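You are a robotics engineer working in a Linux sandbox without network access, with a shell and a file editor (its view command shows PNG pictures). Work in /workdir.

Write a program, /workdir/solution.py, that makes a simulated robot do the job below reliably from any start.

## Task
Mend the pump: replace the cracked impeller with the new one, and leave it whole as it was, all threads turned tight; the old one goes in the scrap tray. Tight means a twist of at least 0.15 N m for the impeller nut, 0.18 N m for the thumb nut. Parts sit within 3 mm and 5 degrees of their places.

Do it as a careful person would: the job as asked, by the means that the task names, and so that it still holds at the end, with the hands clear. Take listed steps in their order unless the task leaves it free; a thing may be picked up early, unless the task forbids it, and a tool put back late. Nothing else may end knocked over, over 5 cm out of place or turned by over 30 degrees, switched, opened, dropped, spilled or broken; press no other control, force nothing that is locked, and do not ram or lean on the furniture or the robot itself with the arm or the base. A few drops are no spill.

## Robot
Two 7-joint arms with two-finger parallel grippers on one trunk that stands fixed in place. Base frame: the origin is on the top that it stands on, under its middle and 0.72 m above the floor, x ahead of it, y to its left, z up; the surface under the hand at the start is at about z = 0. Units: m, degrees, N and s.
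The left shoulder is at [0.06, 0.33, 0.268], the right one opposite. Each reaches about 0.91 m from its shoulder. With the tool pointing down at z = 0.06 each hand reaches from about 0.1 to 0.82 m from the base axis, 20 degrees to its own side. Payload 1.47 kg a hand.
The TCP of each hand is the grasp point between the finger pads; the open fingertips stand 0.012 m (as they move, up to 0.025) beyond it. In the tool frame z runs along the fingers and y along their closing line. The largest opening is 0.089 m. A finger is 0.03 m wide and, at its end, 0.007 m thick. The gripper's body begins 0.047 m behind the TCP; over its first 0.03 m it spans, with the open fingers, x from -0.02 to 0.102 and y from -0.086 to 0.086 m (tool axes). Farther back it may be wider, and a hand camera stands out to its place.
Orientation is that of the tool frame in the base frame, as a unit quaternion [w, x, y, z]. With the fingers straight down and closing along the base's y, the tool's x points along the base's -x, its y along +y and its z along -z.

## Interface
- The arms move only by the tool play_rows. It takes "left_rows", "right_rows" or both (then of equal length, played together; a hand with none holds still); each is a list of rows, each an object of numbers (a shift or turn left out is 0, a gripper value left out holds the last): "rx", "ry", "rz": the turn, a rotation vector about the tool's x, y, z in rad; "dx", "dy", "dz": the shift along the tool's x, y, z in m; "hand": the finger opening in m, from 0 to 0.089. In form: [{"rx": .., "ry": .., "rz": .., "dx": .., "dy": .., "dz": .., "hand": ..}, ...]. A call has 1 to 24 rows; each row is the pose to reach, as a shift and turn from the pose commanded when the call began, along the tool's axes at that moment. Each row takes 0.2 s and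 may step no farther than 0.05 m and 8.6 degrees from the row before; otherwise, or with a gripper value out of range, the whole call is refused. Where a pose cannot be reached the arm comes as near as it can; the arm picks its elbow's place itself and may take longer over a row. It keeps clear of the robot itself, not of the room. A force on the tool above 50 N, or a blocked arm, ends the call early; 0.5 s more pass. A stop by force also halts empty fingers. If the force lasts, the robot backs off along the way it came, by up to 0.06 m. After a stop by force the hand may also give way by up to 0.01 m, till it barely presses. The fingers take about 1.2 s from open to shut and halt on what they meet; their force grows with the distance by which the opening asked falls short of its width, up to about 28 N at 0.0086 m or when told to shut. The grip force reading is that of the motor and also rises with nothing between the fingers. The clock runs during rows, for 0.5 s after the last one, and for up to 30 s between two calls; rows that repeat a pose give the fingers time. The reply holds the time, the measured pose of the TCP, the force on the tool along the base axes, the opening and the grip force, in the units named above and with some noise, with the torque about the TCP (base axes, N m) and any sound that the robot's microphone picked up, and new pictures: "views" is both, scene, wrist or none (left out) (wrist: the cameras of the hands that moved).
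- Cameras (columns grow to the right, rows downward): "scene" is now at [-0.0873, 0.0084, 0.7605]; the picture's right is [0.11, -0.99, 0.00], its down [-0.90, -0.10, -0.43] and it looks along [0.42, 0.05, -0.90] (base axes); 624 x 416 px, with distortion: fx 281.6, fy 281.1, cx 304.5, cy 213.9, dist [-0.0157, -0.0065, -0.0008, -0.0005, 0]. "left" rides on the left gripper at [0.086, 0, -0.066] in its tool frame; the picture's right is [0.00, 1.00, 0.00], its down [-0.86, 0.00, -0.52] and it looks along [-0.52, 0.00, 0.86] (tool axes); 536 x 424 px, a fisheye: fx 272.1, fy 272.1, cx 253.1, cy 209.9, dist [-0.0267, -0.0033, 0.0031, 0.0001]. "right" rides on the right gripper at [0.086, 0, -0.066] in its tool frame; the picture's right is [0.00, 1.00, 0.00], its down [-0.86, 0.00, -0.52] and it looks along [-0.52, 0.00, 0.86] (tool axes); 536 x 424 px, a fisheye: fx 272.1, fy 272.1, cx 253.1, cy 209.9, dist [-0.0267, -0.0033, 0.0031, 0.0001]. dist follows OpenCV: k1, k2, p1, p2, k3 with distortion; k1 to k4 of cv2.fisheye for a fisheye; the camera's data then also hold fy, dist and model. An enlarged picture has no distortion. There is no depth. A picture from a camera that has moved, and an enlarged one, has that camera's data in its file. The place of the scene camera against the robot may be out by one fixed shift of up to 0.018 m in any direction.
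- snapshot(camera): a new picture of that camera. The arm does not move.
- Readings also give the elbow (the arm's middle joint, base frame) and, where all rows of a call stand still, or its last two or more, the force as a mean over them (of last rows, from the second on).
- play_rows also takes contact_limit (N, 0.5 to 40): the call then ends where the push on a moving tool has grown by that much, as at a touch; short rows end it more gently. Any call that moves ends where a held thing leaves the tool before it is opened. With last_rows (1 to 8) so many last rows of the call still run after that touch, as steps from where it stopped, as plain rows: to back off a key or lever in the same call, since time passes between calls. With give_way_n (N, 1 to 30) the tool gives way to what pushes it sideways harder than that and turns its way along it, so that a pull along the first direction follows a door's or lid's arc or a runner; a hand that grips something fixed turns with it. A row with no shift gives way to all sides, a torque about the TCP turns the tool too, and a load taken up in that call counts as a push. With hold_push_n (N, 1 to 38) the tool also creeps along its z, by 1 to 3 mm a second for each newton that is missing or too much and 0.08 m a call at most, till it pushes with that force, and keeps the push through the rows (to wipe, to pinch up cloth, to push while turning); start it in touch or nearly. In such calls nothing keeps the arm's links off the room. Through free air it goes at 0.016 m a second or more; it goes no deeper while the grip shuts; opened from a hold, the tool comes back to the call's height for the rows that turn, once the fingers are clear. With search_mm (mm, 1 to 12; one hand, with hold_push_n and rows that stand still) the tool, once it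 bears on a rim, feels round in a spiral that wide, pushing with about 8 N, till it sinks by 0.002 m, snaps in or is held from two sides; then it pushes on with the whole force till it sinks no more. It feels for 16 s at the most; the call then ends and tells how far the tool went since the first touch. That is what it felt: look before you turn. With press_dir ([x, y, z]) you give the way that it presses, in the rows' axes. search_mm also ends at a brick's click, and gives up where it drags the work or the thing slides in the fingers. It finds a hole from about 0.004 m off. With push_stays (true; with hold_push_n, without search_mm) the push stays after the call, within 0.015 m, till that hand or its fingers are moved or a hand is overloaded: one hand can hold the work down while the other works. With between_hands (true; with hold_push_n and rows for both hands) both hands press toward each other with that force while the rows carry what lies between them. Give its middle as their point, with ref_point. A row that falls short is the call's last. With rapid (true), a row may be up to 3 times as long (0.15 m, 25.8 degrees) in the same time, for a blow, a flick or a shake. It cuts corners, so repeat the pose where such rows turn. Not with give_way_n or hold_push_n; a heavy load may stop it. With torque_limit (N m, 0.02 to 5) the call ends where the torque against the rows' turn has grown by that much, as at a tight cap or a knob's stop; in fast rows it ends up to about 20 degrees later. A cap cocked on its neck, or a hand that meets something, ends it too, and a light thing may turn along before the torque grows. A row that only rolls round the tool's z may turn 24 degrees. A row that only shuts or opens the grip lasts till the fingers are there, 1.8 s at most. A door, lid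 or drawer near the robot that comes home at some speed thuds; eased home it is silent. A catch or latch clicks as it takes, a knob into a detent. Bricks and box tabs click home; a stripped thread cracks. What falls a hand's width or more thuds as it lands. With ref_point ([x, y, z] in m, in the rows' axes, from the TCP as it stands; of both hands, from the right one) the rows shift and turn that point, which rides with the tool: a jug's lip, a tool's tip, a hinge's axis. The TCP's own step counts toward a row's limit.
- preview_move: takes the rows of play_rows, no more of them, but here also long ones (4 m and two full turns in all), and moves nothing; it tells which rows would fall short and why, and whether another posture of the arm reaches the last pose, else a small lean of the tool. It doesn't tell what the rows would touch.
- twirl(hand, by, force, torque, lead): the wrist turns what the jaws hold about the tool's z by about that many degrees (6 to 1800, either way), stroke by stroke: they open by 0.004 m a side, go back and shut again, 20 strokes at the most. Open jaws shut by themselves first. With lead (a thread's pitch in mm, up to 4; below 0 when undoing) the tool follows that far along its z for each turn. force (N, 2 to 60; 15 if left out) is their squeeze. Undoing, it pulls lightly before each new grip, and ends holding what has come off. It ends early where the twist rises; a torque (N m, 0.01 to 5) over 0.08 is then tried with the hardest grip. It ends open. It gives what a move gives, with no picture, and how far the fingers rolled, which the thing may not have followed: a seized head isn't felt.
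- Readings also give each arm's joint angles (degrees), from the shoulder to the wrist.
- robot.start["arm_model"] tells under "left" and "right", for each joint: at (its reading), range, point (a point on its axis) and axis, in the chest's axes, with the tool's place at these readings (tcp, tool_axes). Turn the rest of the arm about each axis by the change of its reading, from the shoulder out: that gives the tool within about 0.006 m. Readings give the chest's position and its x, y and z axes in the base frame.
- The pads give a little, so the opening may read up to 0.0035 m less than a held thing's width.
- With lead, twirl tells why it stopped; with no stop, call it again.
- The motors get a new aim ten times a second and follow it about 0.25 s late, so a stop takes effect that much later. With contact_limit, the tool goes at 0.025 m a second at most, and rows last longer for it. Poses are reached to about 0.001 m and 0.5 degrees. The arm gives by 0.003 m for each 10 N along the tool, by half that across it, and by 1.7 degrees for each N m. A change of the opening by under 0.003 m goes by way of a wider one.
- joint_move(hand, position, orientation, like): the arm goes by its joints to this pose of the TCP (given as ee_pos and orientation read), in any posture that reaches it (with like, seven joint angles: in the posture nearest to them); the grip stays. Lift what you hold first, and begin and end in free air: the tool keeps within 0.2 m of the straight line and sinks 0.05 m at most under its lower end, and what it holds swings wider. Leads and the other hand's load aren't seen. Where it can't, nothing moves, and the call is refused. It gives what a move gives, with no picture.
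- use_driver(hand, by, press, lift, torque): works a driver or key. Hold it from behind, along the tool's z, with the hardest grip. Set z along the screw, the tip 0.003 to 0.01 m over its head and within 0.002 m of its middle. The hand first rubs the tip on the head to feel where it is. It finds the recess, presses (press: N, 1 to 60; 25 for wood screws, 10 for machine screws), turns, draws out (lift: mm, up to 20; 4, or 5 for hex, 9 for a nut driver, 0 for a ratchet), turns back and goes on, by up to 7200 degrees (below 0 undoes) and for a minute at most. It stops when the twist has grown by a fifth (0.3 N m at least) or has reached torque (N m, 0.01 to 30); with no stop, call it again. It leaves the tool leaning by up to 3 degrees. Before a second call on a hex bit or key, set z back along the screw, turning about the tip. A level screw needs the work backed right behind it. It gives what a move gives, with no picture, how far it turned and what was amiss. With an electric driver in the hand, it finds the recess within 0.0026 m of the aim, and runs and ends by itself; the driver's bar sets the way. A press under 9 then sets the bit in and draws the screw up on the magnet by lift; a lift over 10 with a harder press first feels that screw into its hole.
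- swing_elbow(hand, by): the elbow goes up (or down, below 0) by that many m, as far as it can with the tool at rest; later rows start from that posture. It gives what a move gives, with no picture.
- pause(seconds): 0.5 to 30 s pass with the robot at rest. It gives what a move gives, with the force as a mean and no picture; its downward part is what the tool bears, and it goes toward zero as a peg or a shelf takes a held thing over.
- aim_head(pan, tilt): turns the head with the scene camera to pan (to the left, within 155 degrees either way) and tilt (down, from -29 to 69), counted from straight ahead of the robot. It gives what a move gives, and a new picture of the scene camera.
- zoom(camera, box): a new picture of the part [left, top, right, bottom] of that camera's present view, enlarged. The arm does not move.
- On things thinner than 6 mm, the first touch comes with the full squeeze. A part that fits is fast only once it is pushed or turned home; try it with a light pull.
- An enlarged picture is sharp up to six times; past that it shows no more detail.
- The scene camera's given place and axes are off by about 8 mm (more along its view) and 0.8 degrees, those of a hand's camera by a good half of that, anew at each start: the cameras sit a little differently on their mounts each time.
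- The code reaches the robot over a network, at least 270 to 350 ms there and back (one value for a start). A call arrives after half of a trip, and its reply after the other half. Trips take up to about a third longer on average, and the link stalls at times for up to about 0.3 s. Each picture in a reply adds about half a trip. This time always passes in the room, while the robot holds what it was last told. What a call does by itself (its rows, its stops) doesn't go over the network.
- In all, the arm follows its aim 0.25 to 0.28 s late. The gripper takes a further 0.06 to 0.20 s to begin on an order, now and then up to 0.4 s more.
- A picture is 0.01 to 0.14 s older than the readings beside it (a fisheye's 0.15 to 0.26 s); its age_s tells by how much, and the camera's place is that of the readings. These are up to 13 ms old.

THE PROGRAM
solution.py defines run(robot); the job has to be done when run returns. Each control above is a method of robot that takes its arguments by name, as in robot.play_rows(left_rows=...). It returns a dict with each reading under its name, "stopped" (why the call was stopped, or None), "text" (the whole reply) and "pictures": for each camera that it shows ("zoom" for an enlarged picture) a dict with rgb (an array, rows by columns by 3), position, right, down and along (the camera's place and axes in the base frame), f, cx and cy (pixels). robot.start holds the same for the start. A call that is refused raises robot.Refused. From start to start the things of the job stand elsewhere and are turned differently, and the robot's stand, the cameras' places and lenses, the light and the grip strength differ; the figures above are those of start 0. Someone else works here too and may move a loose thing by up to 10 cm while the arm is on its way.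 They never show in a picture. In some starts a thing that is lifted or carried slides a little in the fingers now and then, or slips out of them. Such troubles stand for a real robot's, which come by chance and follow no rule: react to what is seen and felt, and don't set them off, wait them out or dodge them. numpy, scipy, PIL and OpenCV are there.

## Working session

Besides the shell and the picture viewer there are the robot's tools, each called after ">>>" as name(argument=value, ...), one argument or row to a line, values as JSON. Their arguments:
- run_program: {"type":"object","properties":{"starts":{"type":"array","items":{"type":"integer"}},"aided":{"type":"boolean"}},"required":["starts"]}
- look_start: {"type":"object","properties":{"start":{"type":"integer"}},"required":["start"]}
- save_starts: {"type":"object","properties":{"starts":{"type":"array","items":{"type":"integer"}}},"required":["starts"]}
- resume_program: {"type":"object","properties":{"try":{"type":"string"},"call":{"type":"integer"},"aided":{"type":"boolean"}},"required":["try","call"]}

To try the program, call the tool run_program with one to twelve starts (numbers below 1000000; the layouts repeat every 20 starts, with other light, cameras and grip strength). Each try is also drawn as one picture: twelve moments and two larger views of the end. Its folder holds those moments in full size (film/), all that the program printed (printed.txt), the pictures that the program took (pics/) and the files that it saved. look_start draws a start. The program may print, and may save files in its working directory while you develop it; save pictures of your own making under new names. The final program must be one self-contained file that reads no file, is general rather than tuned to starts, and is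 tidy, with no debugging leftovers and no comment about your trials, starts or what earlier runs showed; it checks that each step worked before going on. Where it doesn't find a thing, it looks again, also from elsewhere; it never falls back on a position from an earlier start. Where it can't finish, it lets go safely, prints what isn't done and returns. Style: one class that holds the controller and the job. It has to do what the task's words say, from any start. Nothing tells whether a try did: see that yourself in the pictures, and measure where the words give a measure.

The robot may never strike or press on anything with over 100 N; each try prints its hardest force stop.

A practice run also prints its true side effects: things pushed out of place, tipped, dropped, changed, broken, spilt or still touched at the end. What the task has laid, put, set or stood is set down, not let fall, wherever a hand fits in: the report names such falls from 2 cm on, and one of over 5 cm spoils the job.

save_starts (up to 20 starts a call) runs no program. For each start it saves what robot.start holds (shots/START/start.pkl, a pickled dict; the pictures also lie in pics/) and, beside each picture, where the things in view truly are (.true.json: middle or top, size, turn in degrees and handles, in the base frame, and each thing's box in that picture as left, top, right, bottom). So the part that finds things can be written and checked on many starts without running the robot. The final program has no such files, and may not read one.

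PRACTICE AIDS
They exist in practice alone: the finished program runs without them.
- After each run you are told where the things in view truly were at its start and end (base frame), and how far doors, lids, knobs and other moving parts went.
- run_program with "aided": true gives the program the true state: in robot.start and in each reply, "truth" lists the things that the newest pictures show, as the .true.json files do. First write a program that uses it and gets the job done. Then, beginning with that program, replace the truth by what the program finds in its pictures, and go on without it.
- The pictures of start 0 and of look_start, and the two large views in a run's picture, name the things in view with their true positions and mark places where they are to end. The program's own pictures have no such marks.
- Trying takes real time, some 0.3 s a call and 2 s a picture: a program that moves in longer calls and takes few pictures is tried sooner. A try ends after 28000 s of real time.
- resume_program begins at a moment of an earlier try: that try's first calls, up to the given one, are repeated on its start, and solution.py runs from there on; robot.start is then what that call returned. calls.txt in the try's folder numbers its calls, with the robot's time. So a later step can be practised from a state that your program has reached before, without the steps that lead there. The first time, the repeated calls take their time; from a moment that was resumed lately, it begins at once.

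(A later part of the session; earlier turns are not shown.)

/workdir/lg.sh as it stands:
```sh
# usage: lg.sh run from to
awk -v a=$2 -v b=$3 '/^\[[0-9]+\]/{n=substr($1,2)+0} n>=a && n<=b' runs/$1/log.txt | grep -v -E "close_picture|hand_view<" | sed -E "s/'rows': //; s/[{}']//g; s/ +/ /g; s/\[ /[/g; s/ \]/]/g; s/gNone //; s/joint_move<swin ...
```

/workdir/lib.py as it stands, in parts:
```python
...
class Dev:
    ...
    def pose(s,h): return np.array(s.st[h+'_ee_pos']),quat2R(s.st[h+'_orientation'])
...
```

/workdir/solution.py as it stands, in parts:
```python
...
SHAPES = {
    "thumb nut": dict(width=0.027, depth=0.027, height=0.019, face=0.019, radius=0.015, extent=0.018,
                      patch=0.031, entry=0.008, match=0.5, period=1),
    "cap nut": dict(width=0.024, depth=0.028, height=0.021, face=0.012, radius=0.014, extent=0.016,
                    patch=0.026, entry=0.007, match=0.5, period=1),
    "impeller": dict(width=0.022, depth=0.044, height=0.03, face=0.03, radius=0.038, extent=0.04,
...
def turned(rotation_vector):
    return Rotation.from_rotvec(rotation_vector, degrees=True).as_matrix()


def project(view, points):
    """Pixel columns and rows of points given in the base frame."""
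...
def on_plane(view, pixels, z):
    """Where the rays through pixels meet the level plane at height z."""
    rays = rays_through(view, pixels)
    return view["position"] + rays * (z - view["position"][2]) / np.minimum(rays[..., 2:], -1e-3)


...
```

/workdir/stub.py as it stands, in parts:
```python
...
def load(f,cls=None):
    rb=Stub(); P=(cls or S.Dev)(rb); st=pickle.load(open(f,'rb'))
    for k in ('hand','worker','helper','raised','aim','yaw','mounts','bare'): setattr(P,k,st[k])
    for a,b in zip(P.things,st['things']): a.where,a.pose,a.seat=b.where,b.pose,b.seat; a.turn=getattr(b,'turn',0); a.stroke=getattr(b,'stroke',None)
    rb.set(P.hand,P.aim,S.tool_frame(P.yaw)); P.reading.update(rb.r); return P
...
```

>>> run_program(
  starts=[0,4,6,9,10,13,14,15,16,17,18,19],
  aided=true,
)

```text
start 0: the program ran to its end; ended at 1376 s after 633 calls; force stops 0; side effects: none; picture: runs/015_start0/film.png
truly, at the start (base frame, m): new impeller middle [0.121, -0.054, 0.015], turned 145.0 degrees; impeller guard middle [0.17, 0.113, 0.117], turned -135.0 degrees; impeller nut middle [0.17, 0.113, 0.12], turned -135.0 degrees; thumb nut middle [0.214, 0.158, 0.149], turned -135.0 degrees; thumb nut middle [0.125, 0.069, 0.149], turned -135.0 degrees; cracked impeller middle [0.168, 0.111, 0.095], turned -135.0 degrees; pump scrap top [0.449, 0.371, 0.004], turned -135.0 degrees; leaflet middle [0.497, 0.053, 0.133], turned -139.0 degrees; scrap tray middle [0.449, 0.371, 0.015], turned -135.0 degrees
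truly, at the end (base frame, m): new impeller middle [0.168, 0.111, 0.095], turned -135.0 degrees; impeller guard middle [0.17, 0.114, 0.117], turned -135.0 degrees; impeller nut middle [0.17, 0.113, 0.12], turned 84.0 degrees; thumb nut middle [0.192, -0.102, 0.01], turned 112.0 degrees; thumb nut middle [0.125, 0.069, 0.149], turned 46.0 degrees; cracked impeller middle [0.217, -0.026, 0.015], turned 137.0 degrees; pump scrap top [0.449, 0.371, 0.004], turned -135.0 degrees
Not done: fit the far thumb nut; put the cracked impeller in troubles 14

start 4: the program ran to its end; ended at 624 s after 277 calls; force stops 0; side effects: none; picture: runs/015_start4/film.png
truly, at the start (base frame, m): new impeller middle [0.19, -0.071, 0.015], turned -165.0 degrees; impeller guard middle [0.24, 0.184, 0.117], turned -135.0 degrees; impeller nut middle [0.24, 0.184, 0.12], turned -135.0 degrees; thumb nut middle [0.285, 0.228, 0.149], turned -135.0 degrees; thumb nut middle [0.196, 0.139, 0.149], turned -135.0 degrees; cracked impeller middle [0.239, 0.182, 0.095], turned -135.0 degrees; pump scrap top [0.52, 0.442, 0.004], turned -135.0 degrees; scrap tray middle [0.52, 0.442, 0.015], turned -135.0 degrees; leaflet middle [0.591, 0.145, 0.133], turned -137.0 degrees
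truly, at the end (base frame, m): new impeller middle [0.19, -0.071, 0.015], turned -165.0 degrees; impeller guard middle [0.3, -0.189, 0.044], turned -135.0 degrees; impeller nut middle [0.441, -0.17, 0.011], turned 32.0 degrees; thumb nut middle [0.362, -0.09, 0.01], turned 83.0 degrees; thumb nut middle [0.3, -0.01, 0.01], turned 55.0 degrees; cracked impeller middle [0.239, 0.182, 0.095], turned -135.0 degrees; pump scrap top [0.52, 0.442, 0.004], turned -135.0 degrees
Not done: take off the cracked impeller; fit the new impelle troubles 10

start 6: the program ran to its end; ended at 1543 s after 672 calls; force stops 0; side effects: none; picture: runs/015_start6/film.png
truly, at the start (base frame, m): new impeller middle [0.069, 0.087, 0.015], turned -98.0 degrees; impeller guard middle [0.24, 0.113, 0.117], turned -135.0 degrees; impeller nut middle [0.24, 0.113, 0.12], turned -135.0 degrees; thumb nut middle [0.285, 0.158, 0.149], turned -135.0 degrees; thumb nut middle [0.196, 0.069, 0.149], turned -135.0 degrees; cracked impeller middle [0.239, 0.111, 0.095], turned -135.0 degrees; pump scrap top [0.52, 0.371, 0.004], turned -135.0 degrees; scrap tray middle [0.52, 0.371, 0.015], turned -135.0 degrees
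truly, at the end (base frame, m): new impeller middle [0.238, 0.111, 0.095], turned -135.0 degrees; impeller guard middle [0.239, 0.113, 0.116], turned -135.0 degrees; impeller nut middle [0.24, 0.113, 0.12], turned 6.0 degrees; thumb nut middle [0.285, 0.158, 0.149], turned -149.0 degrees; thumb nut middle [0.196, 0.069, 0.149], turned 75.0 degrees; cracked impeller middle [0.522, 0.371, 0.019], turned -70.0 degrees; pump scrap top [0.52, 0.371, 0.004], turned -135.0 degrees
The pump is mended. troubles 7

start 9: the program ran to its end; ended at 962 s after 393 calls; force stops 0; side effects: none; picture: runs/015_start9/film.png
truly, at the start (base frame, m): new impeller middle [0.107, 0.09, 0.015], turned -131.0 degrees; impeller guard middle [0.24, 0.184, 0.117], turned -135.0 degrees; impeller nut middle [0.24, 0.184, 0.12], turned -135.0 degrees; thumb nut middle [0.285, 0.228, 0.149], turned -135.0 degrees; thumb nut middle [0.196, 0.139, 0.149], turned -135.0 degrees; cracked impeller middle [0.239, 0.182, 0.095], turned -135.0 degrees; pump scrap top [0.52, 0.442, 0.004], turned -135.0 degrees; leaflet middle [0.553, 0.093, 0.133], turned -134.0 degrees
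truly, at the end (base frame, m): new impeller middle [0.239, 0.182, 0.095], turned -135.0 degrees; impeller guard middle [0.241, 0.185, 0.116], turned -135.0 degrees; impeller nut middle [0.24, 0.184, 0.12], turned 96.0 degrees; thumb nut middle [0.285, 0.228, 0.149], turned -173.0 degrees; thumb nut middle [0.196, 0.139, 0.149], turned -91.0 degrees; cracked impeller middle [0.524, 0.442, 0.019], turned 173.0 degrees; pump scrap top [0.52, 0.442, 0.004], turned -135.0 degrees
The pump is mended. troubles 1

start 10: the program ran to its end; ended at 996 s after 421 calls; force stops 0; side effects: none; picture: runs/015_start10/film.png
truly, at the start (base frame, m): new impeller middle [0.214, -0.057, 0.015], turned -42.0 degrees; impeller guard middle [0.24, 0.2, 0.117], turned -90.0 degrees; impeller nut middle [0.24, 0.2, 0.12], turned -90.0 degrees; thumb nut middle [0.24, 0.263, 0.149], turned -90.0 degrees; thumb nut middle [0.24, 0.137, 0.149], turned -90.0 degrees; cracked impeller middle [0.24, 0.197, 0.095], turned -90.0 degrees; pump scrap top [0.255, 0.58, 0.004], turned -90.0 degrees; leaflet middle [0.502, 0.398, 0.133], turned -78.0 degrees; scrap tray middle [0.255, 0.58, 0.015], turned -90.0 degrees
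truly, at the end (base frame, m): new impeller middle [0.242, 0.201, 0.095], turned 30.0 degrees; impeller guard middle [0.241, 0.2, 0.116], turned -90.0 degrees; impeller nut middle [0.24, 0.2, 0.12], turned -118.0 degrees; thumb nut middle [0.24, 0.263, 0.149], turned -62.0 degrees; thumb nut middle [0.24, 0.137, 0.149], turned -84.0 degrees; cracked impeller middle [0.264, 0.592, 0.019], turned -7.0 degrees; pump scrap top [0.255, 0.58, 0.004], turned -90.0 degrees
The pump is mended. troubles 2

start 13: the program ran to its end; ended at 999 s after 454 calls; force stops 0; side effects: none; picture: runs/015_start13/film.png
truly, at the start (base frame, m): new impeller middle [0.177, -0.036, 0.015], turned -21.0 degrees; impeller guard middle [0.19, 0.15, 0.117], turned -90.0 degrees; impeller nut middle [0.19, 0.15, 0.12], turned -90.0 degrees; thumb nut middle [0.19, 0.213, 0.149], turned -90.0 degrees; thumb nut middle [0.19, 0.087, 0.149], turned -90.0 degrees; cracked impeller middle [0.19, 0.147, 0.095], turned -90.0 degrees; pump scrap top [0.205, 0.53, 0.004], turned -90.0 degrees; leaflet middle [0.47, 0.455, 0.133], turned -75.0 degrees; scrap tray middle [0.205, 0.53, 0.015], turned -90.0 degrees
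truly, at the end (base frame, m): new impeller middle [0.192, 0.152, 0.095], turned 31.0 degrees; impeller guard middle [0.191, 0.151, 0.116], turned -90.0 degrees; impeller nut middle [0.19, 0.15, 0.12], turned 130.0 degrees; thumb nut middle [0.19, 0.213, 0.149], turned 13.0 degrees; thumb nut middle [0.19, 0.087, 0.149], turned -131.0 degrees; cracked impeller middle [0.3, -0.153, 0.015], turned -83.0 degrees; pump scrap top [0.205, 0.53, 0.004], turned -90.0 degrees
Not done: put the cracked impeller in the scrap tray troubles 12

start 14: the program ran to its end; ended at 1603 s after 662 calls; force stops 1, the hardest at 50 N; side effects: none; picture: runs/015_start14/film.png
truly, at the start (base frame, m): new impeller middle [0.023, -0.112, 0.015], turned -54.0 degrees; impeller guard middle [0.17, 0.042, 0.117], turned -135.0 degrees; impeller nut middle [0.17, 0.042, 0.12], turned -135.0 degrees; thumb nut middle [0.214, 0.087, 0.149], turned -135.0 degrees; thumb nut middle [0.125, -0.002, 0.149], turned -135.0 degrees; cracked impeller middle [0.168, 0.041, 0.095], turned -135.0 degrees; pump scrap top [0.449, 0.301, 0.004], turned -135.0 degrees; leaflet middle [0.616, 0.093, 0.133], turned -141.0 degrees; scrap tray middle [0.449, 0.301, 0.015], turned -135.0 degrees
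truly, at the end (base frame, m): new impeller middle [0.023, -0.112, 0.015], turned -54.0 degrees; impeller guard middle [0.17, 0.042, 0.117], turned -135.0 degrees; impeller nut middle [0.17, 0.042, 0.12], turned -135.0 degrees; thumb nut middle [0.214, 0.087, 0.149], turned -135.0 degrees; thumb nut middle [0.125, -0.002, 0.149], turned -135.0 degrees; cracked impeller middle [0.168, 0.041, 0.095], turned -135.0 degrees; pump scrap top [0.449, 0.301, 0.004], turned -135.0 degrees
ValueError: time cap troubles 5

start 15: the program ran to its end; ended at 1239 s after 554 calls; force stops 0; side effects: none; picture: runs/015_start15/film.png
truly, at the start (base frame, m): new impeller middle [0.121, -0.04, 0.015], turned 117.0 degrees; impeller guard middle [0.219, -0.205, 0.117], turned 135.0 degrees; impeller nut middle [0.219, -0.205, 0.12], turned 135.0 degrees; thumb nut middle [0.264, -0.25, 0.149], turned 135.0 degrees; thumb nut middle [0.175, -0.161, 0.149], turned 135.0 degrees; cracked impeller middle [0.217, -0.203, 0.095], turned 135.0 degrees; pump scrap top [0.477, -0.484, 0.004], turned 135.0 degrees; leaflet middle [0.223, -0.627, 0.133], turned 131.0 degrees
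truly, at the end (base frame, m): new impeller middle [0.217, -0.203, 0.095], turned 135.0 degrees; impeller guard middle [0.22, -0.205, 0.116], turned 135.0 degrees; impeller nut middle [0.219, -0.205, 0.12], turned 53.0 degrees; thumb nut middle [0.264, -0.25, 0.149], turned -85.0 degrees; thumb nut middle [0.175, -0.161, 0.149], turned -24.0 degrees; cracked impeller middle [0.487, -0.485, 0.019], turned 24.0 degrees; pump scrap top [0.477, -0.484, 0.004], turned 135.0 degrees
The pump is mended. troubles 5

start 16: the program ran to its end; ended at 872 s after 359 calls; force stops 0; side effects: none; picture: runs/015_start16/film.png
truly, at the start (base frame, m): new impeller middle [0.27, 0.284, 0.015], turned 9.0 degrees; impeller guard middle [0.17, 0.113, 0.117], turned -135.0 degrees; impeller nut middle [0.17, 0.113, 0.12], turned -135.0 degrees; thumb nut middle [0.214, 0.158, 0.149], turned -135.0 degrees; thumb nut middle [0.125, 0.069, 0.149], turned -135.0 degrees; cracked impeller middle [0.168, 0.111, 0.095], turned -135.0 degrees; pump scrap top [0.449, 0.371, 0.004], turned -135.0 degrees; leaflet middle [0.488, 0.09, 0.133], turned -148.0 degrees; scrap tray middle [0.449, 0.371, 0.015], turned -135.0 degrees
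truly, at the end (base frame, m): new impeller middle [0.172, 0.112, 0.095], turned -16.0 degrees; impeller guard middle [0.169, 0.113, 0.116], turned -135.0 degrees; impeller nut middle [0.17, 0.113, 0.12], turned 81.0 degrees; thumb nut middle [0.214, 0.158, 0.149], turned -90.0 degrees; thumb nut middle [0.125, 0.069, 0.149], turned 167.0 degrees; cracked impeller middle [0.452, 0.369, 0.019], turned -173.0 degrees; pump scrap top [0.449, 0.371, 0.004], turned -135.0 degrees
The pump is mended. troubles 0

start 17: the program ran to its end; ended at 73 s after 33 calls; force stops 0; side effects: none; picture: runs/015_start17/film.png
truly, at the start (base frame, m): new impeller middle [0.11, -0.111, 0.015], turned 57.0 degrees; impeller guard middle [0.134, 0.078, 0.117], turned -135.0 degrees; impeller nut middle [0.134, 0.078, 0.12], turned -135.0 degrees; thumb nut middle [0.179, 0.122, 0.149], turned -135.0 degrees; thumb nut middle [0.09, 0.033, 0.149], turned -135.0 degrees; cracked impeller middle [0.133, 0.076, 0.095], turned -135.0 degrees; pump scrap top [0.414, 0.336, 0.004], turned -135.0 degrees; leaflet middle [0.572, 0.17, 0.133], turned -143.0 degrees; scrap tray middle [0.414, 0.336, 0.015], turned -135.0 degrees
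truly, at the end (base frame, m): new impeller middle [0.11, -0.111, 0.015], turned 57.0 degrees; impeller guard middle [0.134, 0.078, 0.117], turned -135.0 degrees; impeller nut middle [0.134, 0.078, 0.12], turned -135.0 degrees; thumb nut middle [0.179, 0.122, 0.149], turned -135.0 degrees; thumb nut middle [0.09, 0.033, 0.149], turned -135.0 degrees; cracked impeller middle [0.133, 0.076, 0.095], turned -135.0 degrees; pump scrap top [0.414, 0.336, 0.004], turned -135.0 degrees
Not done: take off the near thumb nut; take off the far thum troubles 10

start 18: the program ran to its end; ended at 750 s after 338 calls; force stops 0; side effects: none; picture: runs/015_start18/film.png
truly, at the start (base frame, m): new impeller middle [0.105, -0.037, 0.015], turned -141.0 degrees; impeller guard middle [0.17, 0.113, 0.117], turned -135.0 degrees; impeller nut middle [0.17, 0.113, 0.12], turned -135.0 degrees; thumb nut middle [0.214, 0.158, 0.149], turned -135.0 degrees; thumb nut middle [0.125, 0.069, 0.149], turned -135.0 degrees; cracked impeller middle [0.168, 0.111, 0.095], turned -135.0 degrees; pump scrap top [0.449, 0.371, 0.004], turned -135.0 degrees; scrap tray middle [0.449, 0.371, 0.015], turned -135.0 degrees; leaflet middle [0.518, 0.034, 0.133], turned -140.0 degrees
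truly, at the end (base frame, m): new impeller middle [0.082, -0.101, 0.015], turned -138.0 degrees; impeller guard middle [0.319, -0.25, 0.044], turned -178.0 degrees; impeller nut middle [0.381, 0.13, 0.011], turned 10.0 degrees; thumb nut middle [0.34, 0.191, 0.01], turned -55.0 degrees; thumb nut middle [0.22, -0.091, 0.01], turned 46.0 degrees; cracked impeller middle [0.321, 0.067, 0.015], turned -78.0 degrees; pump scrap top [0.449, 0.371, 0.004], turned -135.0 degrees
Not done: fit the new impeller; fit the impeller nut; fit th troubles 10

start 19: the program ran to its end; ended at 970 s after 412 calls; force stops 0; side effects: none; picture: runs/015_start19/film.png
truly, at the start (base frame, m): new impeller middle [0.229, -0.014, 0.015], turned -152.0 degrees; impeller guard middle [0.24, 0.2, 0.117], turned -90.0 degrees; impeller nut middle [0.24, 0.2, 0.12], turned -90.0 degrees; thumb nut middle [0.24, 0.263, 0.149], turned -90.0 degrees; thumb nut middle [0.24, 0.137, 0.149], turned -90.0 degrees; cracked impeller middle [0.24, 0.197, 0.095], turned -90.0 degrees; pump scrap top [0.255, 0.58, 0.004], turned -90.0 degrees; leaflet middle [0.503, 0.447, 0.133], turned -110.0 degrees; scrap tray middle [0.255, 0.58, 0.015], turned -90.0 degrees
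truly, at the end (base frame, m): new impeller middle [0.24, 0.198, 0.095], turned -90.0 degrees; impeller guard middle [0.241, 0.201, 0.116], turned -90.0 degrees; impeller nut middle [0.24, 0.2, 0.12], turned -76.0 degrees; thumb nut middle [0.24, 0.263, 0.149], turned -85.0 degrees; thumb nut middle [0.24, 0.137, 0.149], turned 44.0 degrees; cracked impeller middle [0.261, 0.587, 0.019], turned 26.0 degrees; pump scrap top [0.255, 0.58, 0.004], turned -90.0 degrees
The pump is mended. troubles 2
```

```bash
cd /workdir && cp -r src src_v2 && for s in 0 4 6 9 10 13 14 15 16 17 18 19; do echo "== $s"; awk '/^\[[0-9]+\]/{n=$1; t=$2} /^Trouble/{print n, t, $0}' runs/015_start$s/log.txt | cut -c1-190 | uniq -f2 -c | head -12; done; cat runs/015_start0/cwd.txt
```

```text
== 0
      4 [263] 635 Trouble in 'fit the near thumb nut': the near thumb nut sits badly in the fingers
      1 [374] 902 Trouble in 'fit the far thumb nut': the far thumb nut is no longer between the fingers
      1 [454] 1049 Trouble in 'fit the far thumb nut': the far thumb nut did not come down on a free surface
      1 [487] 1113 Trouble in 'fit the far thumb nut': the far thumb nut is no longer between the fingers
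      7 [534] 1200 Trouble in 'fit the far thumb nut': the far thumb nut lies where no hand fits in
== 4
      1 [183] 427 Trouble in 'take off the cracked impeller': the cracked impeller is no longer between the fingers
      9 [194] 445 Trouble in 'take off the cracked impeller': the cracked impeller lies where no hand fits in
== 6
      1 [229] 536 Trouble in 'fit the impeller nut': the impeller nut sits badly in the fingers
      2 [299] 704 Trouble in 'fit the near thumb nut': the near thumb nut sits badly in the fingers
      1 [334] 775 Trouble in 'fit the near thumb nut': the near thumb nut is no longer between the fingers
      1 [440] 1011 Trouble in 'fit the near thumb nut': the near thumb nut does not stand where a hand can get at it
      1 [536] 1213 Trouble in 'fit the near thumb nut': the near thumb nut does not start on its thread
      1 [554] 1248 Trouble in 'fit the near thumb nut': the near thumb nut sits badly in the fingers
== 9
      1 [351] 876 Trouble in 'put the cracked impeller in the scrap tray': the cracked impeller is no longer between the fingers
== 10
      1 [121] 278 Trouble in 'take off the guard': the guard is no longer between the fingers
      1 [375] 900 Trouble in 'put the cracked impeller in the scrap tray': the cracked impeller is no longer between the fingers
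== 13
      1 [338] 794 Trouble in 'fit the far thumb nut': the far thumb nut does not start on its thread
      1 [355] 824 Trouble in 'fit the far thumb nut': the far thumb nut sits badly in the fingers
     10 [417] 968 Trouble in 'put the cracked impeller in the scrap tray': the scrap tray does not stand where a hand can get at it
== 14
      1 [129] 300 Trouble in 'find the new impeller': the new impeller lies where no hand fits in
      1 [294] 708 Trouble in 'find the new impeller': stopped (right hand): the force on the tool passed its limit at 50 N (the readings are from after the stop); the commanded pose is now the measu
      3 [314] 751 Trouble in 'find the new impeller': the new impeller lies where no hand fits in
== 15
      4 [112] 257 Trouble in 'take off the far thumb nut': the far thumb nut is no longer between the fingers
      1 [417] 910 Trouble in 'fit the guard': the guard does not sit in its place
== 16
== 17
     10 [31] 62 Trouble in 'take off the near thumb nut': no clear way there is known
== 18
      1 [193] 454 Trouble in 'fit the new impeller': the fingers did not close on the new impeller
      9 [247] 576 Trouble in 'fit the new impeller': joint_move was refused: it found no way there; nothing moved
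== 19
      1 [263] 613 Trouble in 'fit the near thumb nut': the near thumb nut sits badly in the fingers
      1 [339] 793 Trouble in 'fit the far thumb nut': the far thumb nut did not meet its thread
cwd /workdir/runs/015_start0
```

```bash
cd /workdir && bash lg.sh 015_start0 254 335 190
```

```text
[254] 620 JM<travel r [221.5 -110.2 136.7] yaw 94 F [0.1,-1.0,0.1] Tz 0.02 gap 70.0 q [53 -33 0 162 0 50 -40] 
[255] 621 JM<travel r [221.8 -109.1 87.2] yaw 94 F [0.6,-0.2,0.1] Tz 0.03 gap 70.0 q [53 -24 0 166 0 38 -40] 
 FIT 30 thumb nut at [221.3 -109. -0.1] d [-0.5 0.2 -0.1] [-11.3 0.7 0.3] q 0.93
[257] 624 grasp<pick_up 2 g0.043 [0.3 -0.4 0. -0.] r [222.1 -109.3 87.3] yaw 94 F [-0.2,-0.6,-0.5] Tz 0.0 gap 43.0 
[258] 627 lift<lower CL: 5,12 [0. 0. 60. -0.] r [221.1 -109.2 26.8] yaw 94 F [0.0,0.1,0.3] Tz 0.03 gap 43.0 
[259] 629 grasp<pick_up 1 g0 [0. 0. 0. -0.] r [221. -108.6 26.7] yaw 94 F [1.1,0.0,-0.9] Tz 0.0 gap 27.4 
[260] 630 lift<back_off 2 [0. 0. -20. -0.] r [221.9 -109.2 47.2] yaw 94 F [-0.6,0.7,-1.2] Tz -0.03 gap 27.4 
[261] 632 JM<travel r [221.6 -108.8 136.8] yaw 94 F [0.5,-0.2,-0.4] Tz 0.01 gap 27.4 q [52 -32 1 162 1 50 -40] 
[262] 635 JM<travel r [126.3 68.9 207.2] yaw -130 F [0.8,0.2,-0.9] Tz 0.04 gap 27.4 q [80 -11 0 132 0 58 -149] 
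 TRUE in hand [(thumb nut,array([0.7,0.1,-17.2]),1)]
 FIT 31 thumb nut at [127.6 69.3 181.] d [1.3 0.4 0.8] [125.5 -0. 0.4] q 0.86
Trouble in fit the near thumb nut: the near thumb nut sits badly in the fingers
[264] 638 JM<travel r [250.1 -19.6 206.6] yaw -152 F [0.2,0.1,-0.2] Tz -0.04 gap 27.4 q [58 -19 0 139 0 59 -149] 
[265] 641 JM<travel r [319.9 -249.3 206.7] yaw 167 F [-0.1,-0.2,-2.0] Tz 0.0 gap 27.4 q [18 -39 -1 154 0 65 -149] 
[266] 643 JM<travel r [320.3 -249.2 76.9] yaw 167 F [-0.2,0.3,0.0] Tz -0.01 gap 27.4 q [19 -22 -2 167 -1 35 -148] 
[267] 646 lift<lower CL: 4,13 [0. 0. 62. -0.] r [319.9 -249.2 26.7] yaw 167 F [-0.2,-0.5,1.1] Tz -0.02 gap 27.4 stopped in row 12 (right hand): the force on the tool changed by as much as wa
[268] 648 lift<set_down 4 g0.045399999999999996 [0. 0. -60. -0.] r [320.3 -250.1 87.3] yaw 167 F [-0.4,0.5,-0.2] Tz -0.01 gap 45.1 
 FIT 32 thumb nut at [321.2 -248.7 0.4] d [1.2 1.3 0.4] [62. 0.4 -0.2] q 0.96
[270] 650 hands_for<hover 1 g0.07 [0. 0. 0. -0.] r [320.6 -250. 87.1] yaw 167 F [0.2,0.0,-0.4] Tz 0.0 gap 70.2 
[271] 655 JM<travel r [321.3 -248.5 86.7] yaw 17 F [-0.2,0.0,-0.4] Tz 0.01 gap 70.2 q [16 -24 0 166 0 37 0] 
 FIT 33 thumb nut at [321.3 -248.6 0.3] d [-0.1 0.2 0.3] [62. 0.2 -0.1] q 0.86
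[273] 657 grasp<pick_up 2 g0.043 [-0.3 -0.2 0. -0.] r [321.3 -248.5 86.7] yaw 17 F [-1.1,-0.7,-0.5] Tz -0.04 gap 43.2 
[274] 661 lift<lower CL: 5,12 [0. 0. 60. -0.] r [321.6 -248.5 26.2] yaw 17 F [0.1,-0.9,0.2] Tz -0.02 gap 43.2 
[275] 662 grasp<pick_up 1 g0 [0. 0. 0. -0.] r [322.6 -248.8 26.1] yaw 17 F [-1.1,0.9,0.7] Tz 0.01 gap 27.3 
[276] 664 lift<back_off 2 [0. 0. -20. -0.] r [321.2 -248.6 47.5] yaw 17 F [-0.4,0.9,-1.2] Tz -0.02 gap 27.3 
[277] 666 JM<travel r [321.9 -248. 237.6] yaw 17 F [-0.1,0.2,-0.4] Tz -0.01 gap 27.3 q [16 -40 1 149 0 70 0] 
[278] 668 JM<travel r [253.2 -14.4 237.2] yaw 17 F [-0.4,-0.1,-0.8] Tz 0.0 gap 27.3 q [56 -19 1 135 0 64 40] 
[279] 673 JM<travel r [126.6 69.3 206.6] yaw -129 F [-0.1,0.4,-0.8] Tz 0.0 gap 27.3 q [81 -10 -1 132 0 58 -150] 
 TRUE in hand [(thumb nut,array([1.4,0.7,-16.6]),0)]
 FIT 34 thumb nut at [128.6 70. 181.3] d [2. 0.7 1.7] [275.4 -0.7 -0.1] q 0.83
Trouble in fit the near thumb nut: the near thumb nut sits badly in the fingers
[281] 676 JM<travel r [251.8 -20.2 206.9] yaw -152 F [0.0,0.2,-1.0] Tz -0.02 gap 27.3 q [58 -18 0 139 0 59 -150] 
[282] 678 JM<travel r [320.2 -249.5 207.2] yaw 167 F [-0.5,0.5,-0.5] Tz 0.01 gap 27.3 q [18 -39 -1 154 0 65 -149] 
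[283] 680 JM<travel r [320.5 -250.1 76.9] yaw 167 F [0.1,-0.3,-0.6] Tz -0.01 gap 26.7 q [19 -22 -2 167 -1 35 -149] 
[284] 683 lift<lower CL: 4,13 [0. 0. 62. -0.] r [320.1 -249.5 26.7] yaw 167 F [-0.3,0.9,0.5] Tz 0.0 gap 26.7 stopped in row 13 (right hand): the force on the tool changed by as much as was a
[285] 686 lift<set_down 4 g0.044700000000000004 [0. 0. -60. -0.] r [318.9 -249. 87.4] yaw 167 F [-0.3,0.1,-0.4] Tz 0.0 gap 43.9 
 FIT 35 thumb nut at [322.3 -249.4 0.4] d [2.3 0.6 0.4] [211.9 0.5 -0.1] q 0.98
[287] 688 hands_for<hover 1 g0.07 [0. 0. 0. -0.] r [319.3 -249.1 87.3] yaw 167 F [0.1,-0.4,0.4] Tz -0.01 gap 70.1 
[288] 692 JM<travel r [322.7 -249.2 87.] yaw 17 F [0.1,-0.8,-0.3] Tz 0.01 gap 70.1 q [16 -24 1 166 0 37 0] 
 FIT 36 thumb nut at [321.8 -249. -0.] d [-0.7 0.4 -0.] [211.9 0.4 0.1] q 0.88
[290] 695 grasp<pick_up 2 g0.043 [-0.5 -0.6 0. -0.] r [321.5 -249.5 86.7] yaw 17 F [-0.4,0.7,0.1] Tz 0.01 gap 43.2 
[291] 698 lift<lower CL: 5,12 [0. 0. 60. -0.] r [322.5 -249.7 26.7] yaw 17 F [-0.5,-0.6,-0.5] Tz -0.04 gap 43.2 
[292] 699 centre<grasp 1 [-0.2 -0.5 0. -0.] r [321.7 -248.2 27.1] yaw 17 F [0.1,-0.5,0.2] Tz 0.02 gap 43.2 
[293] 701 grasp<pick_up 1 g0 [0. 0. 0. -0.] r [321.8 -248.2 27.] yaw 17 F [-0.1,0.9,0.2] Tz 0.04 gap 26.8 
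[294] 702 lift<back_off 2 [0. 0. -20. -0.] r [321.7 -248.4 47.2] yaw 17 F [0.3,-0.4,0.2] Tz 0.0 gap 26.8 
[295] 705 JM<travel r [321.1 -248.6 236.7] yaw 17 F [0.2,-0.2,0.0] Tz -0.03 gap 26.8 q [15 -40 1 150 0 70 0] 
[296] 707 JM<travel r [253.5 -16.3 236.8] yaw 17 F [-0.3,-0.5,0.6] Tz -0.01 gap 26.8 q [56 -19 2 135 0 64 40] 
[297] 712 JM<travel r [126.8 67.7 206.8] yaw -130 F [0.5,-0.7,-0.7] Tz -0.02 gap 26.8 q [82 -11 -1 132 0 58 -149] 
 TRUE in hand [(thumb nut,array([0.2,0.3,-17.8]),0)]
 FIT 37 thumb nut at [128.3 68.1 180.4] d [1.5 0.4 0.6] [425.4 -0.1 -0.4] q 0.82
Trouble in fit the near thumb nut: the near thumb nut sits badly in the fingers
[299] 716 JM<travel r [250.5 -19.3 207.] yaw -152 F [0.1,-0.9,-0.9] Tz -0.02 gap 26.8 q [58 -19 0 139 0 59 -150] 
[300] 718 JM<travel r [319.7 -250.2 207.2] yaw 167 F [0.3,-0.6,0.4] Tz 0.0 gap 26.8 q [18 -39 -1 154 0 65 -149] 
[301] 719 JM<travel r [320. -249.2 77.1] yaw 167 F [-0.9,-0.1,-0.5] Tz 0.02 gap 26.8 q [19 -22 -2 167 -1 35 -148] 
[302] 722 lift<lower CL: 4,13 [0. 0. 62. -0.] r [319.6 -248.6 26.9] yaw 167 F [1.3,0.2,0.9] Tz 0.01 gap 26.8 stopped in row 12 (right hand): the force on the tool changed by as much as was a
[303] 726 lift<set_down 4 g0.0448 [0. 0. -60. -0.] r [320.1 -249.9 86.3] yaw 167 F [0.0,-0.5,0.0] Tz 0.05 gap 45.0 
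 FIT 38 thumb nut at [321.1 -248.5 0.4] d [1.1 1.5 0.4] [361.9 0.6 -0.3] q 0.98
[305] 728 hands_for<hover 1 g0.07 [0. 0. 0. -0.] r [319.9 -249.9 86.2] yaw 167 F [0.8,0.0,-0.4] Tz 0.04 gap 70.1 
[306] 732 JM<travel r [321.4 -248.2 86.6] yaw 17 F [0.4,0.6,0.7] Tz -0.03 gap 70.1 q [16 -24 1 166 1 37 0] 
 FIT 39 thumb nut at [321.2 -248. 0.3] d [-0.2 0.5 0.3] [361.9 0.3 -0.1] q 0.90
[308] 734 grasp<pick_up 2 g0.043 [-0.3 -0.5 0. -0.] r [321.1 -248.3 86.8] yaw 17 F [-0.7,-0.1,0.5] Tz 0.0 gap 43.0 
[309] 738 lift<lower CL: 5,12 [0. 0. 60. -0.] r [321.5 -248.2 26.2] yaw 17 F [-0.5,-0.3,-0.4] Tz 0.01 gap 43.0 
[310] 739 grasp<pick_up 1 g0 [0. 0. 0. -0.] r [321.6 -248.2 26.3] yaw 17 F [0.3,0.2,1.3] Tz 0.0 gap 26.8 
[311] 741 lift<back_off 2 [0. 0. -20. -0.] r [321.1 -248.3 46.8] yaw 17 F [-0.5,0.0,-0.3] Tz 0.01 gap 26.8 
[312] 743 JM<travel r [321.3 -248.1 237.] yaw 17 F [-0.3,0.5,-0.3] Tz 0.03 gap 26.8 q [16 -40 0 150 0 70 0] 
[313] 745 JM<travel r [252.9 -15.3 237.2] yaw 17 F [-0.4,-0.5,-0.4] Tz 0.0 gap 26.8 q [56 -19 1 135 0 64 40] 
[314] 750 JM<travel r [126.2 69. 206.9] yaw -130 F [0.0,0.7,-0.2] Tz 0.01 gap 26.8 q [82 -11 -1 132 0 58 -149] 
 TRUE in hand [(thumb nut,array([0.8,1. ,-16.9]),1)]
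 FIT 40 thumb nut at [128.5 70. 181.4] d [2.3 1. 1.5] [575.2 -0.3 -0.6] q 0.83
Trouble in fit the near thumb nut: the near thumb nut sits badly in the fingers
[316] 753 JM<travel r [250.5 -20.3 207.2] yaw -152 F [-0.4,-0.2,-0.4] Tz -0.03 gap 26.8 q [58 -19 0 139 0 59 -150] 
[317] 756 JM<travel r [319.9 -249.2 207.2] yaw 167 F [0.4,-0.5,-0.2] Tz -0.02 gap 26.8 q [18 -39 -1 154 0 65 -149] 
[318] 758 JM<travel r [320.2 -249.4 77.3] yaw 167 F [0.3,-0.3,-0.7] Tz 0.01 gap 26.8 q [19 -22 -2 167 -1 35 -149] 
[319] 761 lift<lower CL: 4,13 [0. 0. 62. -0.] r [320.6 -248.6 26.8] yaw 167 F [-0.2,0.2,0.7] Tz -0.01 gap 26.8 stopped in row 12 (right hand): the force on the tool changed by as much as was
[320] 763 lift<set_down 4 g0.0448 [0. 0. -60. -0.] r [319. -249.4 86.5] yaw 167 F [0.0,0.5,-0.2] Tz -0.03 gap 45.4 
 FIT 41 thumb nut at [325.4 -249.4 0.4] d [5.4 0.6 0.4] [511.7 0.7 -0.1] q 0.97
[322] 765 hands_for<hover 1 g0.07 [0. 0. 0. -0.] r [319.3 -249.3 86.4] yaw 167 F [0.0,-0.2,-0.4] Tz -0.02 gap 70.0 
[323] 770 JM<travel r [325.8 -249.3 86.6] yaw 17 F [0.0,-0.9,0.6] Tz 0.01 gap 70.0 q [16 -23 0 165 0 37 0] 
 FIT 42 thumb nut at [325.3 -249. 0.2] d [-0.4 0.4 0.2] [511.7 0.4 0.] q 0.87
[325] 773 grasp<pick_up 2 g0.043 [-0.4 -0.5 0. -0.] r [324.8 -249.3 86.5] yaw 17 F [0.0,0.3,-0.9] Tz 0.01 gap 43.3 
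[326] 776 lift<lower CL: 5,12 [0. 0. 60. -0.] r [324.2 -249.4 27.1] yaw 17 F [-0.5,0.4,0.0] Tz 0.04 gap 43.3 
[327] 777 centre<grasp 1 [0.6 -0. 0. -0.] r [325.2 -249.7 27.3] yaw 17 F [0.3,-1.2,0.5] Tz 0.01 gap 43.3 
[328] 779 grasp<pick_up 1 g0 [0. 0. 0. -0.] r [325.1 -249.6 27.3] yaw 17 F [1.0,0.0,0.0] Tz 0.01 gap 26.7 
[329] 780 lift<back_off 2 [0. 0. -20. -0.] r [324.4 -248.7 47.2] yaw 17 F [-0.7,0.4,0.0] Tz -0.01 gap 26.7 
[330] 783 JM<travel r [325.5 -249. 236.8] yaw 17 F [0.0,1.1,-0.8] Tz 0.02 gap 26.7 q [16 -39 0 149 0 70 0] 
[331] 785 JM<travel r [255.3 -15.6 237.4] yaw 17 F [0.2,-0.9,-1.5] Tz 0.02 gap 26.7 q [55 -19 2 135 0 64 40] 
[332] 791 JM<travel r [126.6 69.2 206.9] yaw -130 F [-0.1,-0.1,-0.8] Tz 0.0 gap 26.7 q [82 -10 -1 132 0 58 -149] 
 TRUE in hand [(thumb nut,array([0.4,-0.2,-17.9]),1)]
 FIT 43 thumb nut at [127.9 69.3 180.1] d [1.3 0.1 0.2] [725.4 -0.3 -0.4] q 0.86
[334] 793 line_up<start_thread 1 [1.1 0.9 14. -0.] r [124.8 68.1 191.8] yaw -130 F [-0.5,-0.4,-1.3] Tz -0.01 gap 26.7 
[335] 795 lift<lower CL: 6,8 [0. 0. 23. -0.] r [124.9 68.4 174.6] yaw -130 F [-0.3,-0.4,-0.1] Tz 0.0 gap 26.7 stopped in row 8 (right hand): the force on the tool changed by as much as was a
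```

```bash
cd /workdir && cat > t7.py <<'E'
import re,sys,glob,pickle,numpy as np
import solution as S
np.set_printoptions(precision=1,suppress=True,linewidth=200)
num=lambda s:np.array([float(x) for x in re.findall(r'-?\d+\.?\d*',s)])
for d in sorted(glob.glob('runs/%s_*'%sys.argv[1])):
    L=open(d+'/log.txt').read().split('\n'); F=pickle.load(open(d+'/fits.pkl','rb'))
    for i,l in enumerate(L):
        m=re.search(r' [lr] (\[[^\]]*\]) yaw (-?\d+)',l)
        if m: tcp=num(m.group(1)); yaw=float(m.group(2))
        if 'TRUE in hand [(' in l:
            t=num(l[l.index('array'):]); k=int(L[i+1].split()[1]); v,shape,guess,a,kk,pose,share=F[k]
            face=S.SHAPES[shape]['face']; loc=S.on_plane(v,S.project(v,pose[:3]+[0,0,face]),guess[2]+face)
            R=S.turned([0,0,yaw]); zt=t[2]+1000*(S.SHAPES[shape]['depth']-S.SHAPES[shape]['height']/2)
            print(d[9:].ljust(8),shape.ljust(9),'true',(t[:3]@R)[:2],'%.1f'%zt,t[3],'fit',((pose[:3]-guess[:3])*1000)@R,'loc',((loc-guess[:3])*1000@R)[:2],'q%.2f'%share,'BAD' if 'Trouble' in L[i+2] else '')
E
python3 t7.py 015
```

```text
start0   impeller  true [-0.5 -1.3] 1.3 0.0 fit [2.5 0.1 1.1] loc [1.2 0.1] q0.56 
start0   cap nut   true [-0.5 -0.1] 0.0 0.0 fit [-0.4  0.4  1.2] loc [-1.7  0.3] q0.84 
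start0   guard     true [-1.2  0.1] 0.7 0.0 fit [-0.8  0.1  0.1] loc [-0.9  0.1] q0.64 
start0   thumb nut true [-0.5  0.5] 0.3 1.0 fit [-1.1  0.7  0.8] loc [-2.2  0.7] q0.86 BAD
start0   thumb nut true [-1.4  0.6] 0.9 0.0 fit [-1.8  1.1  1.7] loc [-4.1  1.1] q0.83 BAD
start0   thumb nut true [-0.4 -0. ] -0.3 0.0 fit [-1.3  0.8  0.6] loc [-2.1  0.8] q0.82 BAD
start0   thumb nut true [-1.3 -0. ] 0.6 1.0 fit [-2.2  1.1  1.5] loc [-4.2  1.1] q0.83 BAD
start0   thumb nut true [-0.1  0.4] -0.4 1.0 fit [-0.9  0.9  0.2] loc [-1.1  0.9] q0.86 
start10  impeller  true [ 0.1 -2.3] 1.2 0.0 fit [ 1.5 -0.3  1.4] loc [-0.1 -0.3] q0.61 
start10  cap nut   true [1.1 0. ] 0.1 0.0 fit [0.9 1.1 0.6] loc [0.3 1.1] q0.79 
start10  guard     true [0.4 0. ] 0.8 0.0 fit [-0.  1. -0.] loc [0. 1.] q0.69 
start10  thumb nut true [-0.2  0.7] 0.0 0.0 fit [-0.9  1.  -0.7] loc [0. 1.] q0.87 
start10  thumb nut true [0.5 0.2] -0.1 0.0 fit [-0.3  1.1 -0.3] loc [0.1 1.1] q0.82 
start13  impeller  true [ 1.2 -2.1] -0.6 0.0 fit [-0.6  0.   0.2] loc [-0.9  0. ] q0.61 
start13  cap nut   true [0.6 0.1] 0.0 0.0 fit [1.  0.8 1.2] loc [-0.3  0.8] q0.79 
start13  guard     true [-0.4  0.4] 0.0 0.0 fit [-0.5  0.8  0.7] loc [-1.2  0.8] q0.61 
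start13  thumb nut true [0.8 0.2] -0.1 0.0 fit [1.4 0.9 0.1] loc [1.3 0.9] q0.91 
start13  thumb nut true [0.2 0.6] 0.4 0.0 fit [ 0.  -0.1  0.6] loc [-0.7 -0.1] q0.87 
start13  thumb nut true [-0.8  0.1] 0.8 0.0 fit [-0.5 -0.1  1.9] loc [-2.7 -0.1] q0.89 BAD
start13  thumb nut true [0.1 0.2] -0.3 0.0 fit [-0.   0.3 -0.2] loc [0.2 0.3] q0.86 
start15  impeller  true [-2.   0.9] -1.1 0.0 fit [ 0.1 -0.4 -1.3] loc [ 1.5 -0.4] q0.67 
start15  cap nut   true [0.2 0.4] -0.8 0.0 fit [-0.5 -0.5 -1.1] loc [ 0.7 -0.5] q0.79 
start15  guard     true [-1.6 -1.1] -0.5 0.0 fit [-1.3 -1.4 -0.9] loc [-0.5 -1.4] q0.67 
start15  guard     true [-2.3 -0.3] -0.2 0.0 fit [-2.3 -0.7 -0.7] loc [-1.6 -0.7] q0.66 
start15  thumb nut true [-0.4 -0.2] -0.2 0.0 fit [-1.2 -0.8 -0.6] loc [-0.5 -0.8] q0.87 
start15  thumb nut true [-1.   0.2] 0.3 1.0 fit [-2.2 -0.7 -0.6] loc [-1.4 -0.7] q0.90 
start16  impeller  true [ 3.6 -2.5] -0.0 1.0 fit [ 1.6 -0.8  0.2] loc [ 1.4 -0.8] q0.62 
start16  cap nut   true [-1.3 -0.3] 0.5 0.0 fit [-1.   0.1  0.5] loc [-1.5  0.1] q0.80 
start16  guard     true [ 0.1 -0.3] -0.1 0.0 fit [-0.2  0.1  0.1] loc [-0.3  0.1] q0.69 
start16  thumb nut true [0.6 0.7] -0.9 0.0 fit [ 0.3  0.  -0.9] loc [1.2 0. ] q0.88 
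start16  thumb nut true [0.5 0.2] -0.4 0.0 fit [ 0.2  0.2 -0.6] loc [0.9 0.2] q0.87 
start19  impeller  true [-2.3  1.6] 0.5 0.0 fit [ 0.7 -0.3  0.4] loc [ 0.3 -0.3] q0.64 
start19  cap nut   true [0.7 0.2] 0.4 0.0 fit [ 1.1 -0.2  1.6] loc [-0.5 -0.2] q0.86 
start19  guard     true [-1.4 -0.7] 0.1 0.0 fit [-0.4  0.3 -0.1] loc [-0.3  0.3] q0.68 
start19  thumb nut true [-2.6  0.4] 0.6 0.0 fit [-3.  -0.4 -0.6] loc [-2.3 -0.4] q0.88 BAD
start19  thumb nut true [0.1 0. ] -0.2 0.0 fit [-0.1 -0.4 -0.5] loc [ 0.4 -0.5] q0.89 
start19  thumb nut true [-0.2 -0.4] 1.0 0.0 fit [-0.8 -1.2  0.5] loc [-1.4 -1.2] q0.88 
start19  thumb nut true [-1.2  0.5] 1.1 1.0 fit [-1.4 -0.2  0.4] loc [-1.8 -0.2] q0.84 
start6   impeller  true [ 1.  -2.4] -0.4 0.0 fit [ 2.  -0.7 -0.6] loc [ 2.6 -0.7] q0.56 
start6   cap nut   true [1.8 0.1] -0.6 0.0 fit [ 2.4 -0.3 -0.7] loc [ 3.2 -0.3] q0.84 BAD
start6   cap nut   true [ 0.9 -0.3] -0.3 0.0 fit [ 0.8 -0.2 -0.1] loc [ 0.9 -0.2] q0.73 
start6   guard     true [ 0.8 -0. ] -0.5 0.0 fit [-0.4  0.7 -1.6] loc [1.2 0.7] q0.69 
start6   thumb nut true [ 0.9 -0.5] -1.3 0.0 fit [ 0.6 -0.1 -2.1] loc [ 3.2 -0.1] q0.88 BAD
start6   thumb nut true [0.9 0.1] -0.5 0.0 fit [ 0.4 -0.4 -1.5] loc [ 2.2 -0.4] q0.87 BAD
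start6   thumb nut true [0.1 0.6] 0.1 0.0 fit [-0.2 -0.2 -1.5] loc [ 1.7 -0.1] q0.82 
start6   thumb nut true [1.  0.5] -0.5 0.0 fit [ 0.1 -0.2 -1.7] loc [ 2.2 -0.2] q0.89 BAD
start6   thumb nut true [ 2. -0.] 0.4 0.0 fit [ 1.5 -0.2 -0.5] loc [ 2.2 -0.2] q0.88 
start6   thumb nut true [-0.1 -0.2] 0.3 0.0 fit [-0.3 -0.2 -1.3] loc [ 1.3 -0.2] q0.84 
start9   impeller  true [-1.1  1.6] -0.2 0.0 fit [ 0.5 -0.1  0.5] loc [ 0.  -0.1] q0.56 
start9   cap nut   true [-0.6  0. ] -0.5 1.0 fit [0.8 0.5 1. ] loc [-0.2  0.6] q0.77 
start9   guard     true [0.2 0.4] 0.4 0.0 fit [-0.5  0.   1. ] loc [-1.4  0.1] q0.71 
start9   thumb nut true [ 0.8 -0.6] 0.6 1.0 fit [1.4 0.7 1.1] loc [0.1 0.8] q0.86 
start9   thumb nut true [0.  0.5] 0.0 0.0 fit [0.8 1.1 0.1] loc [0.6 1.1] q0.84 
```

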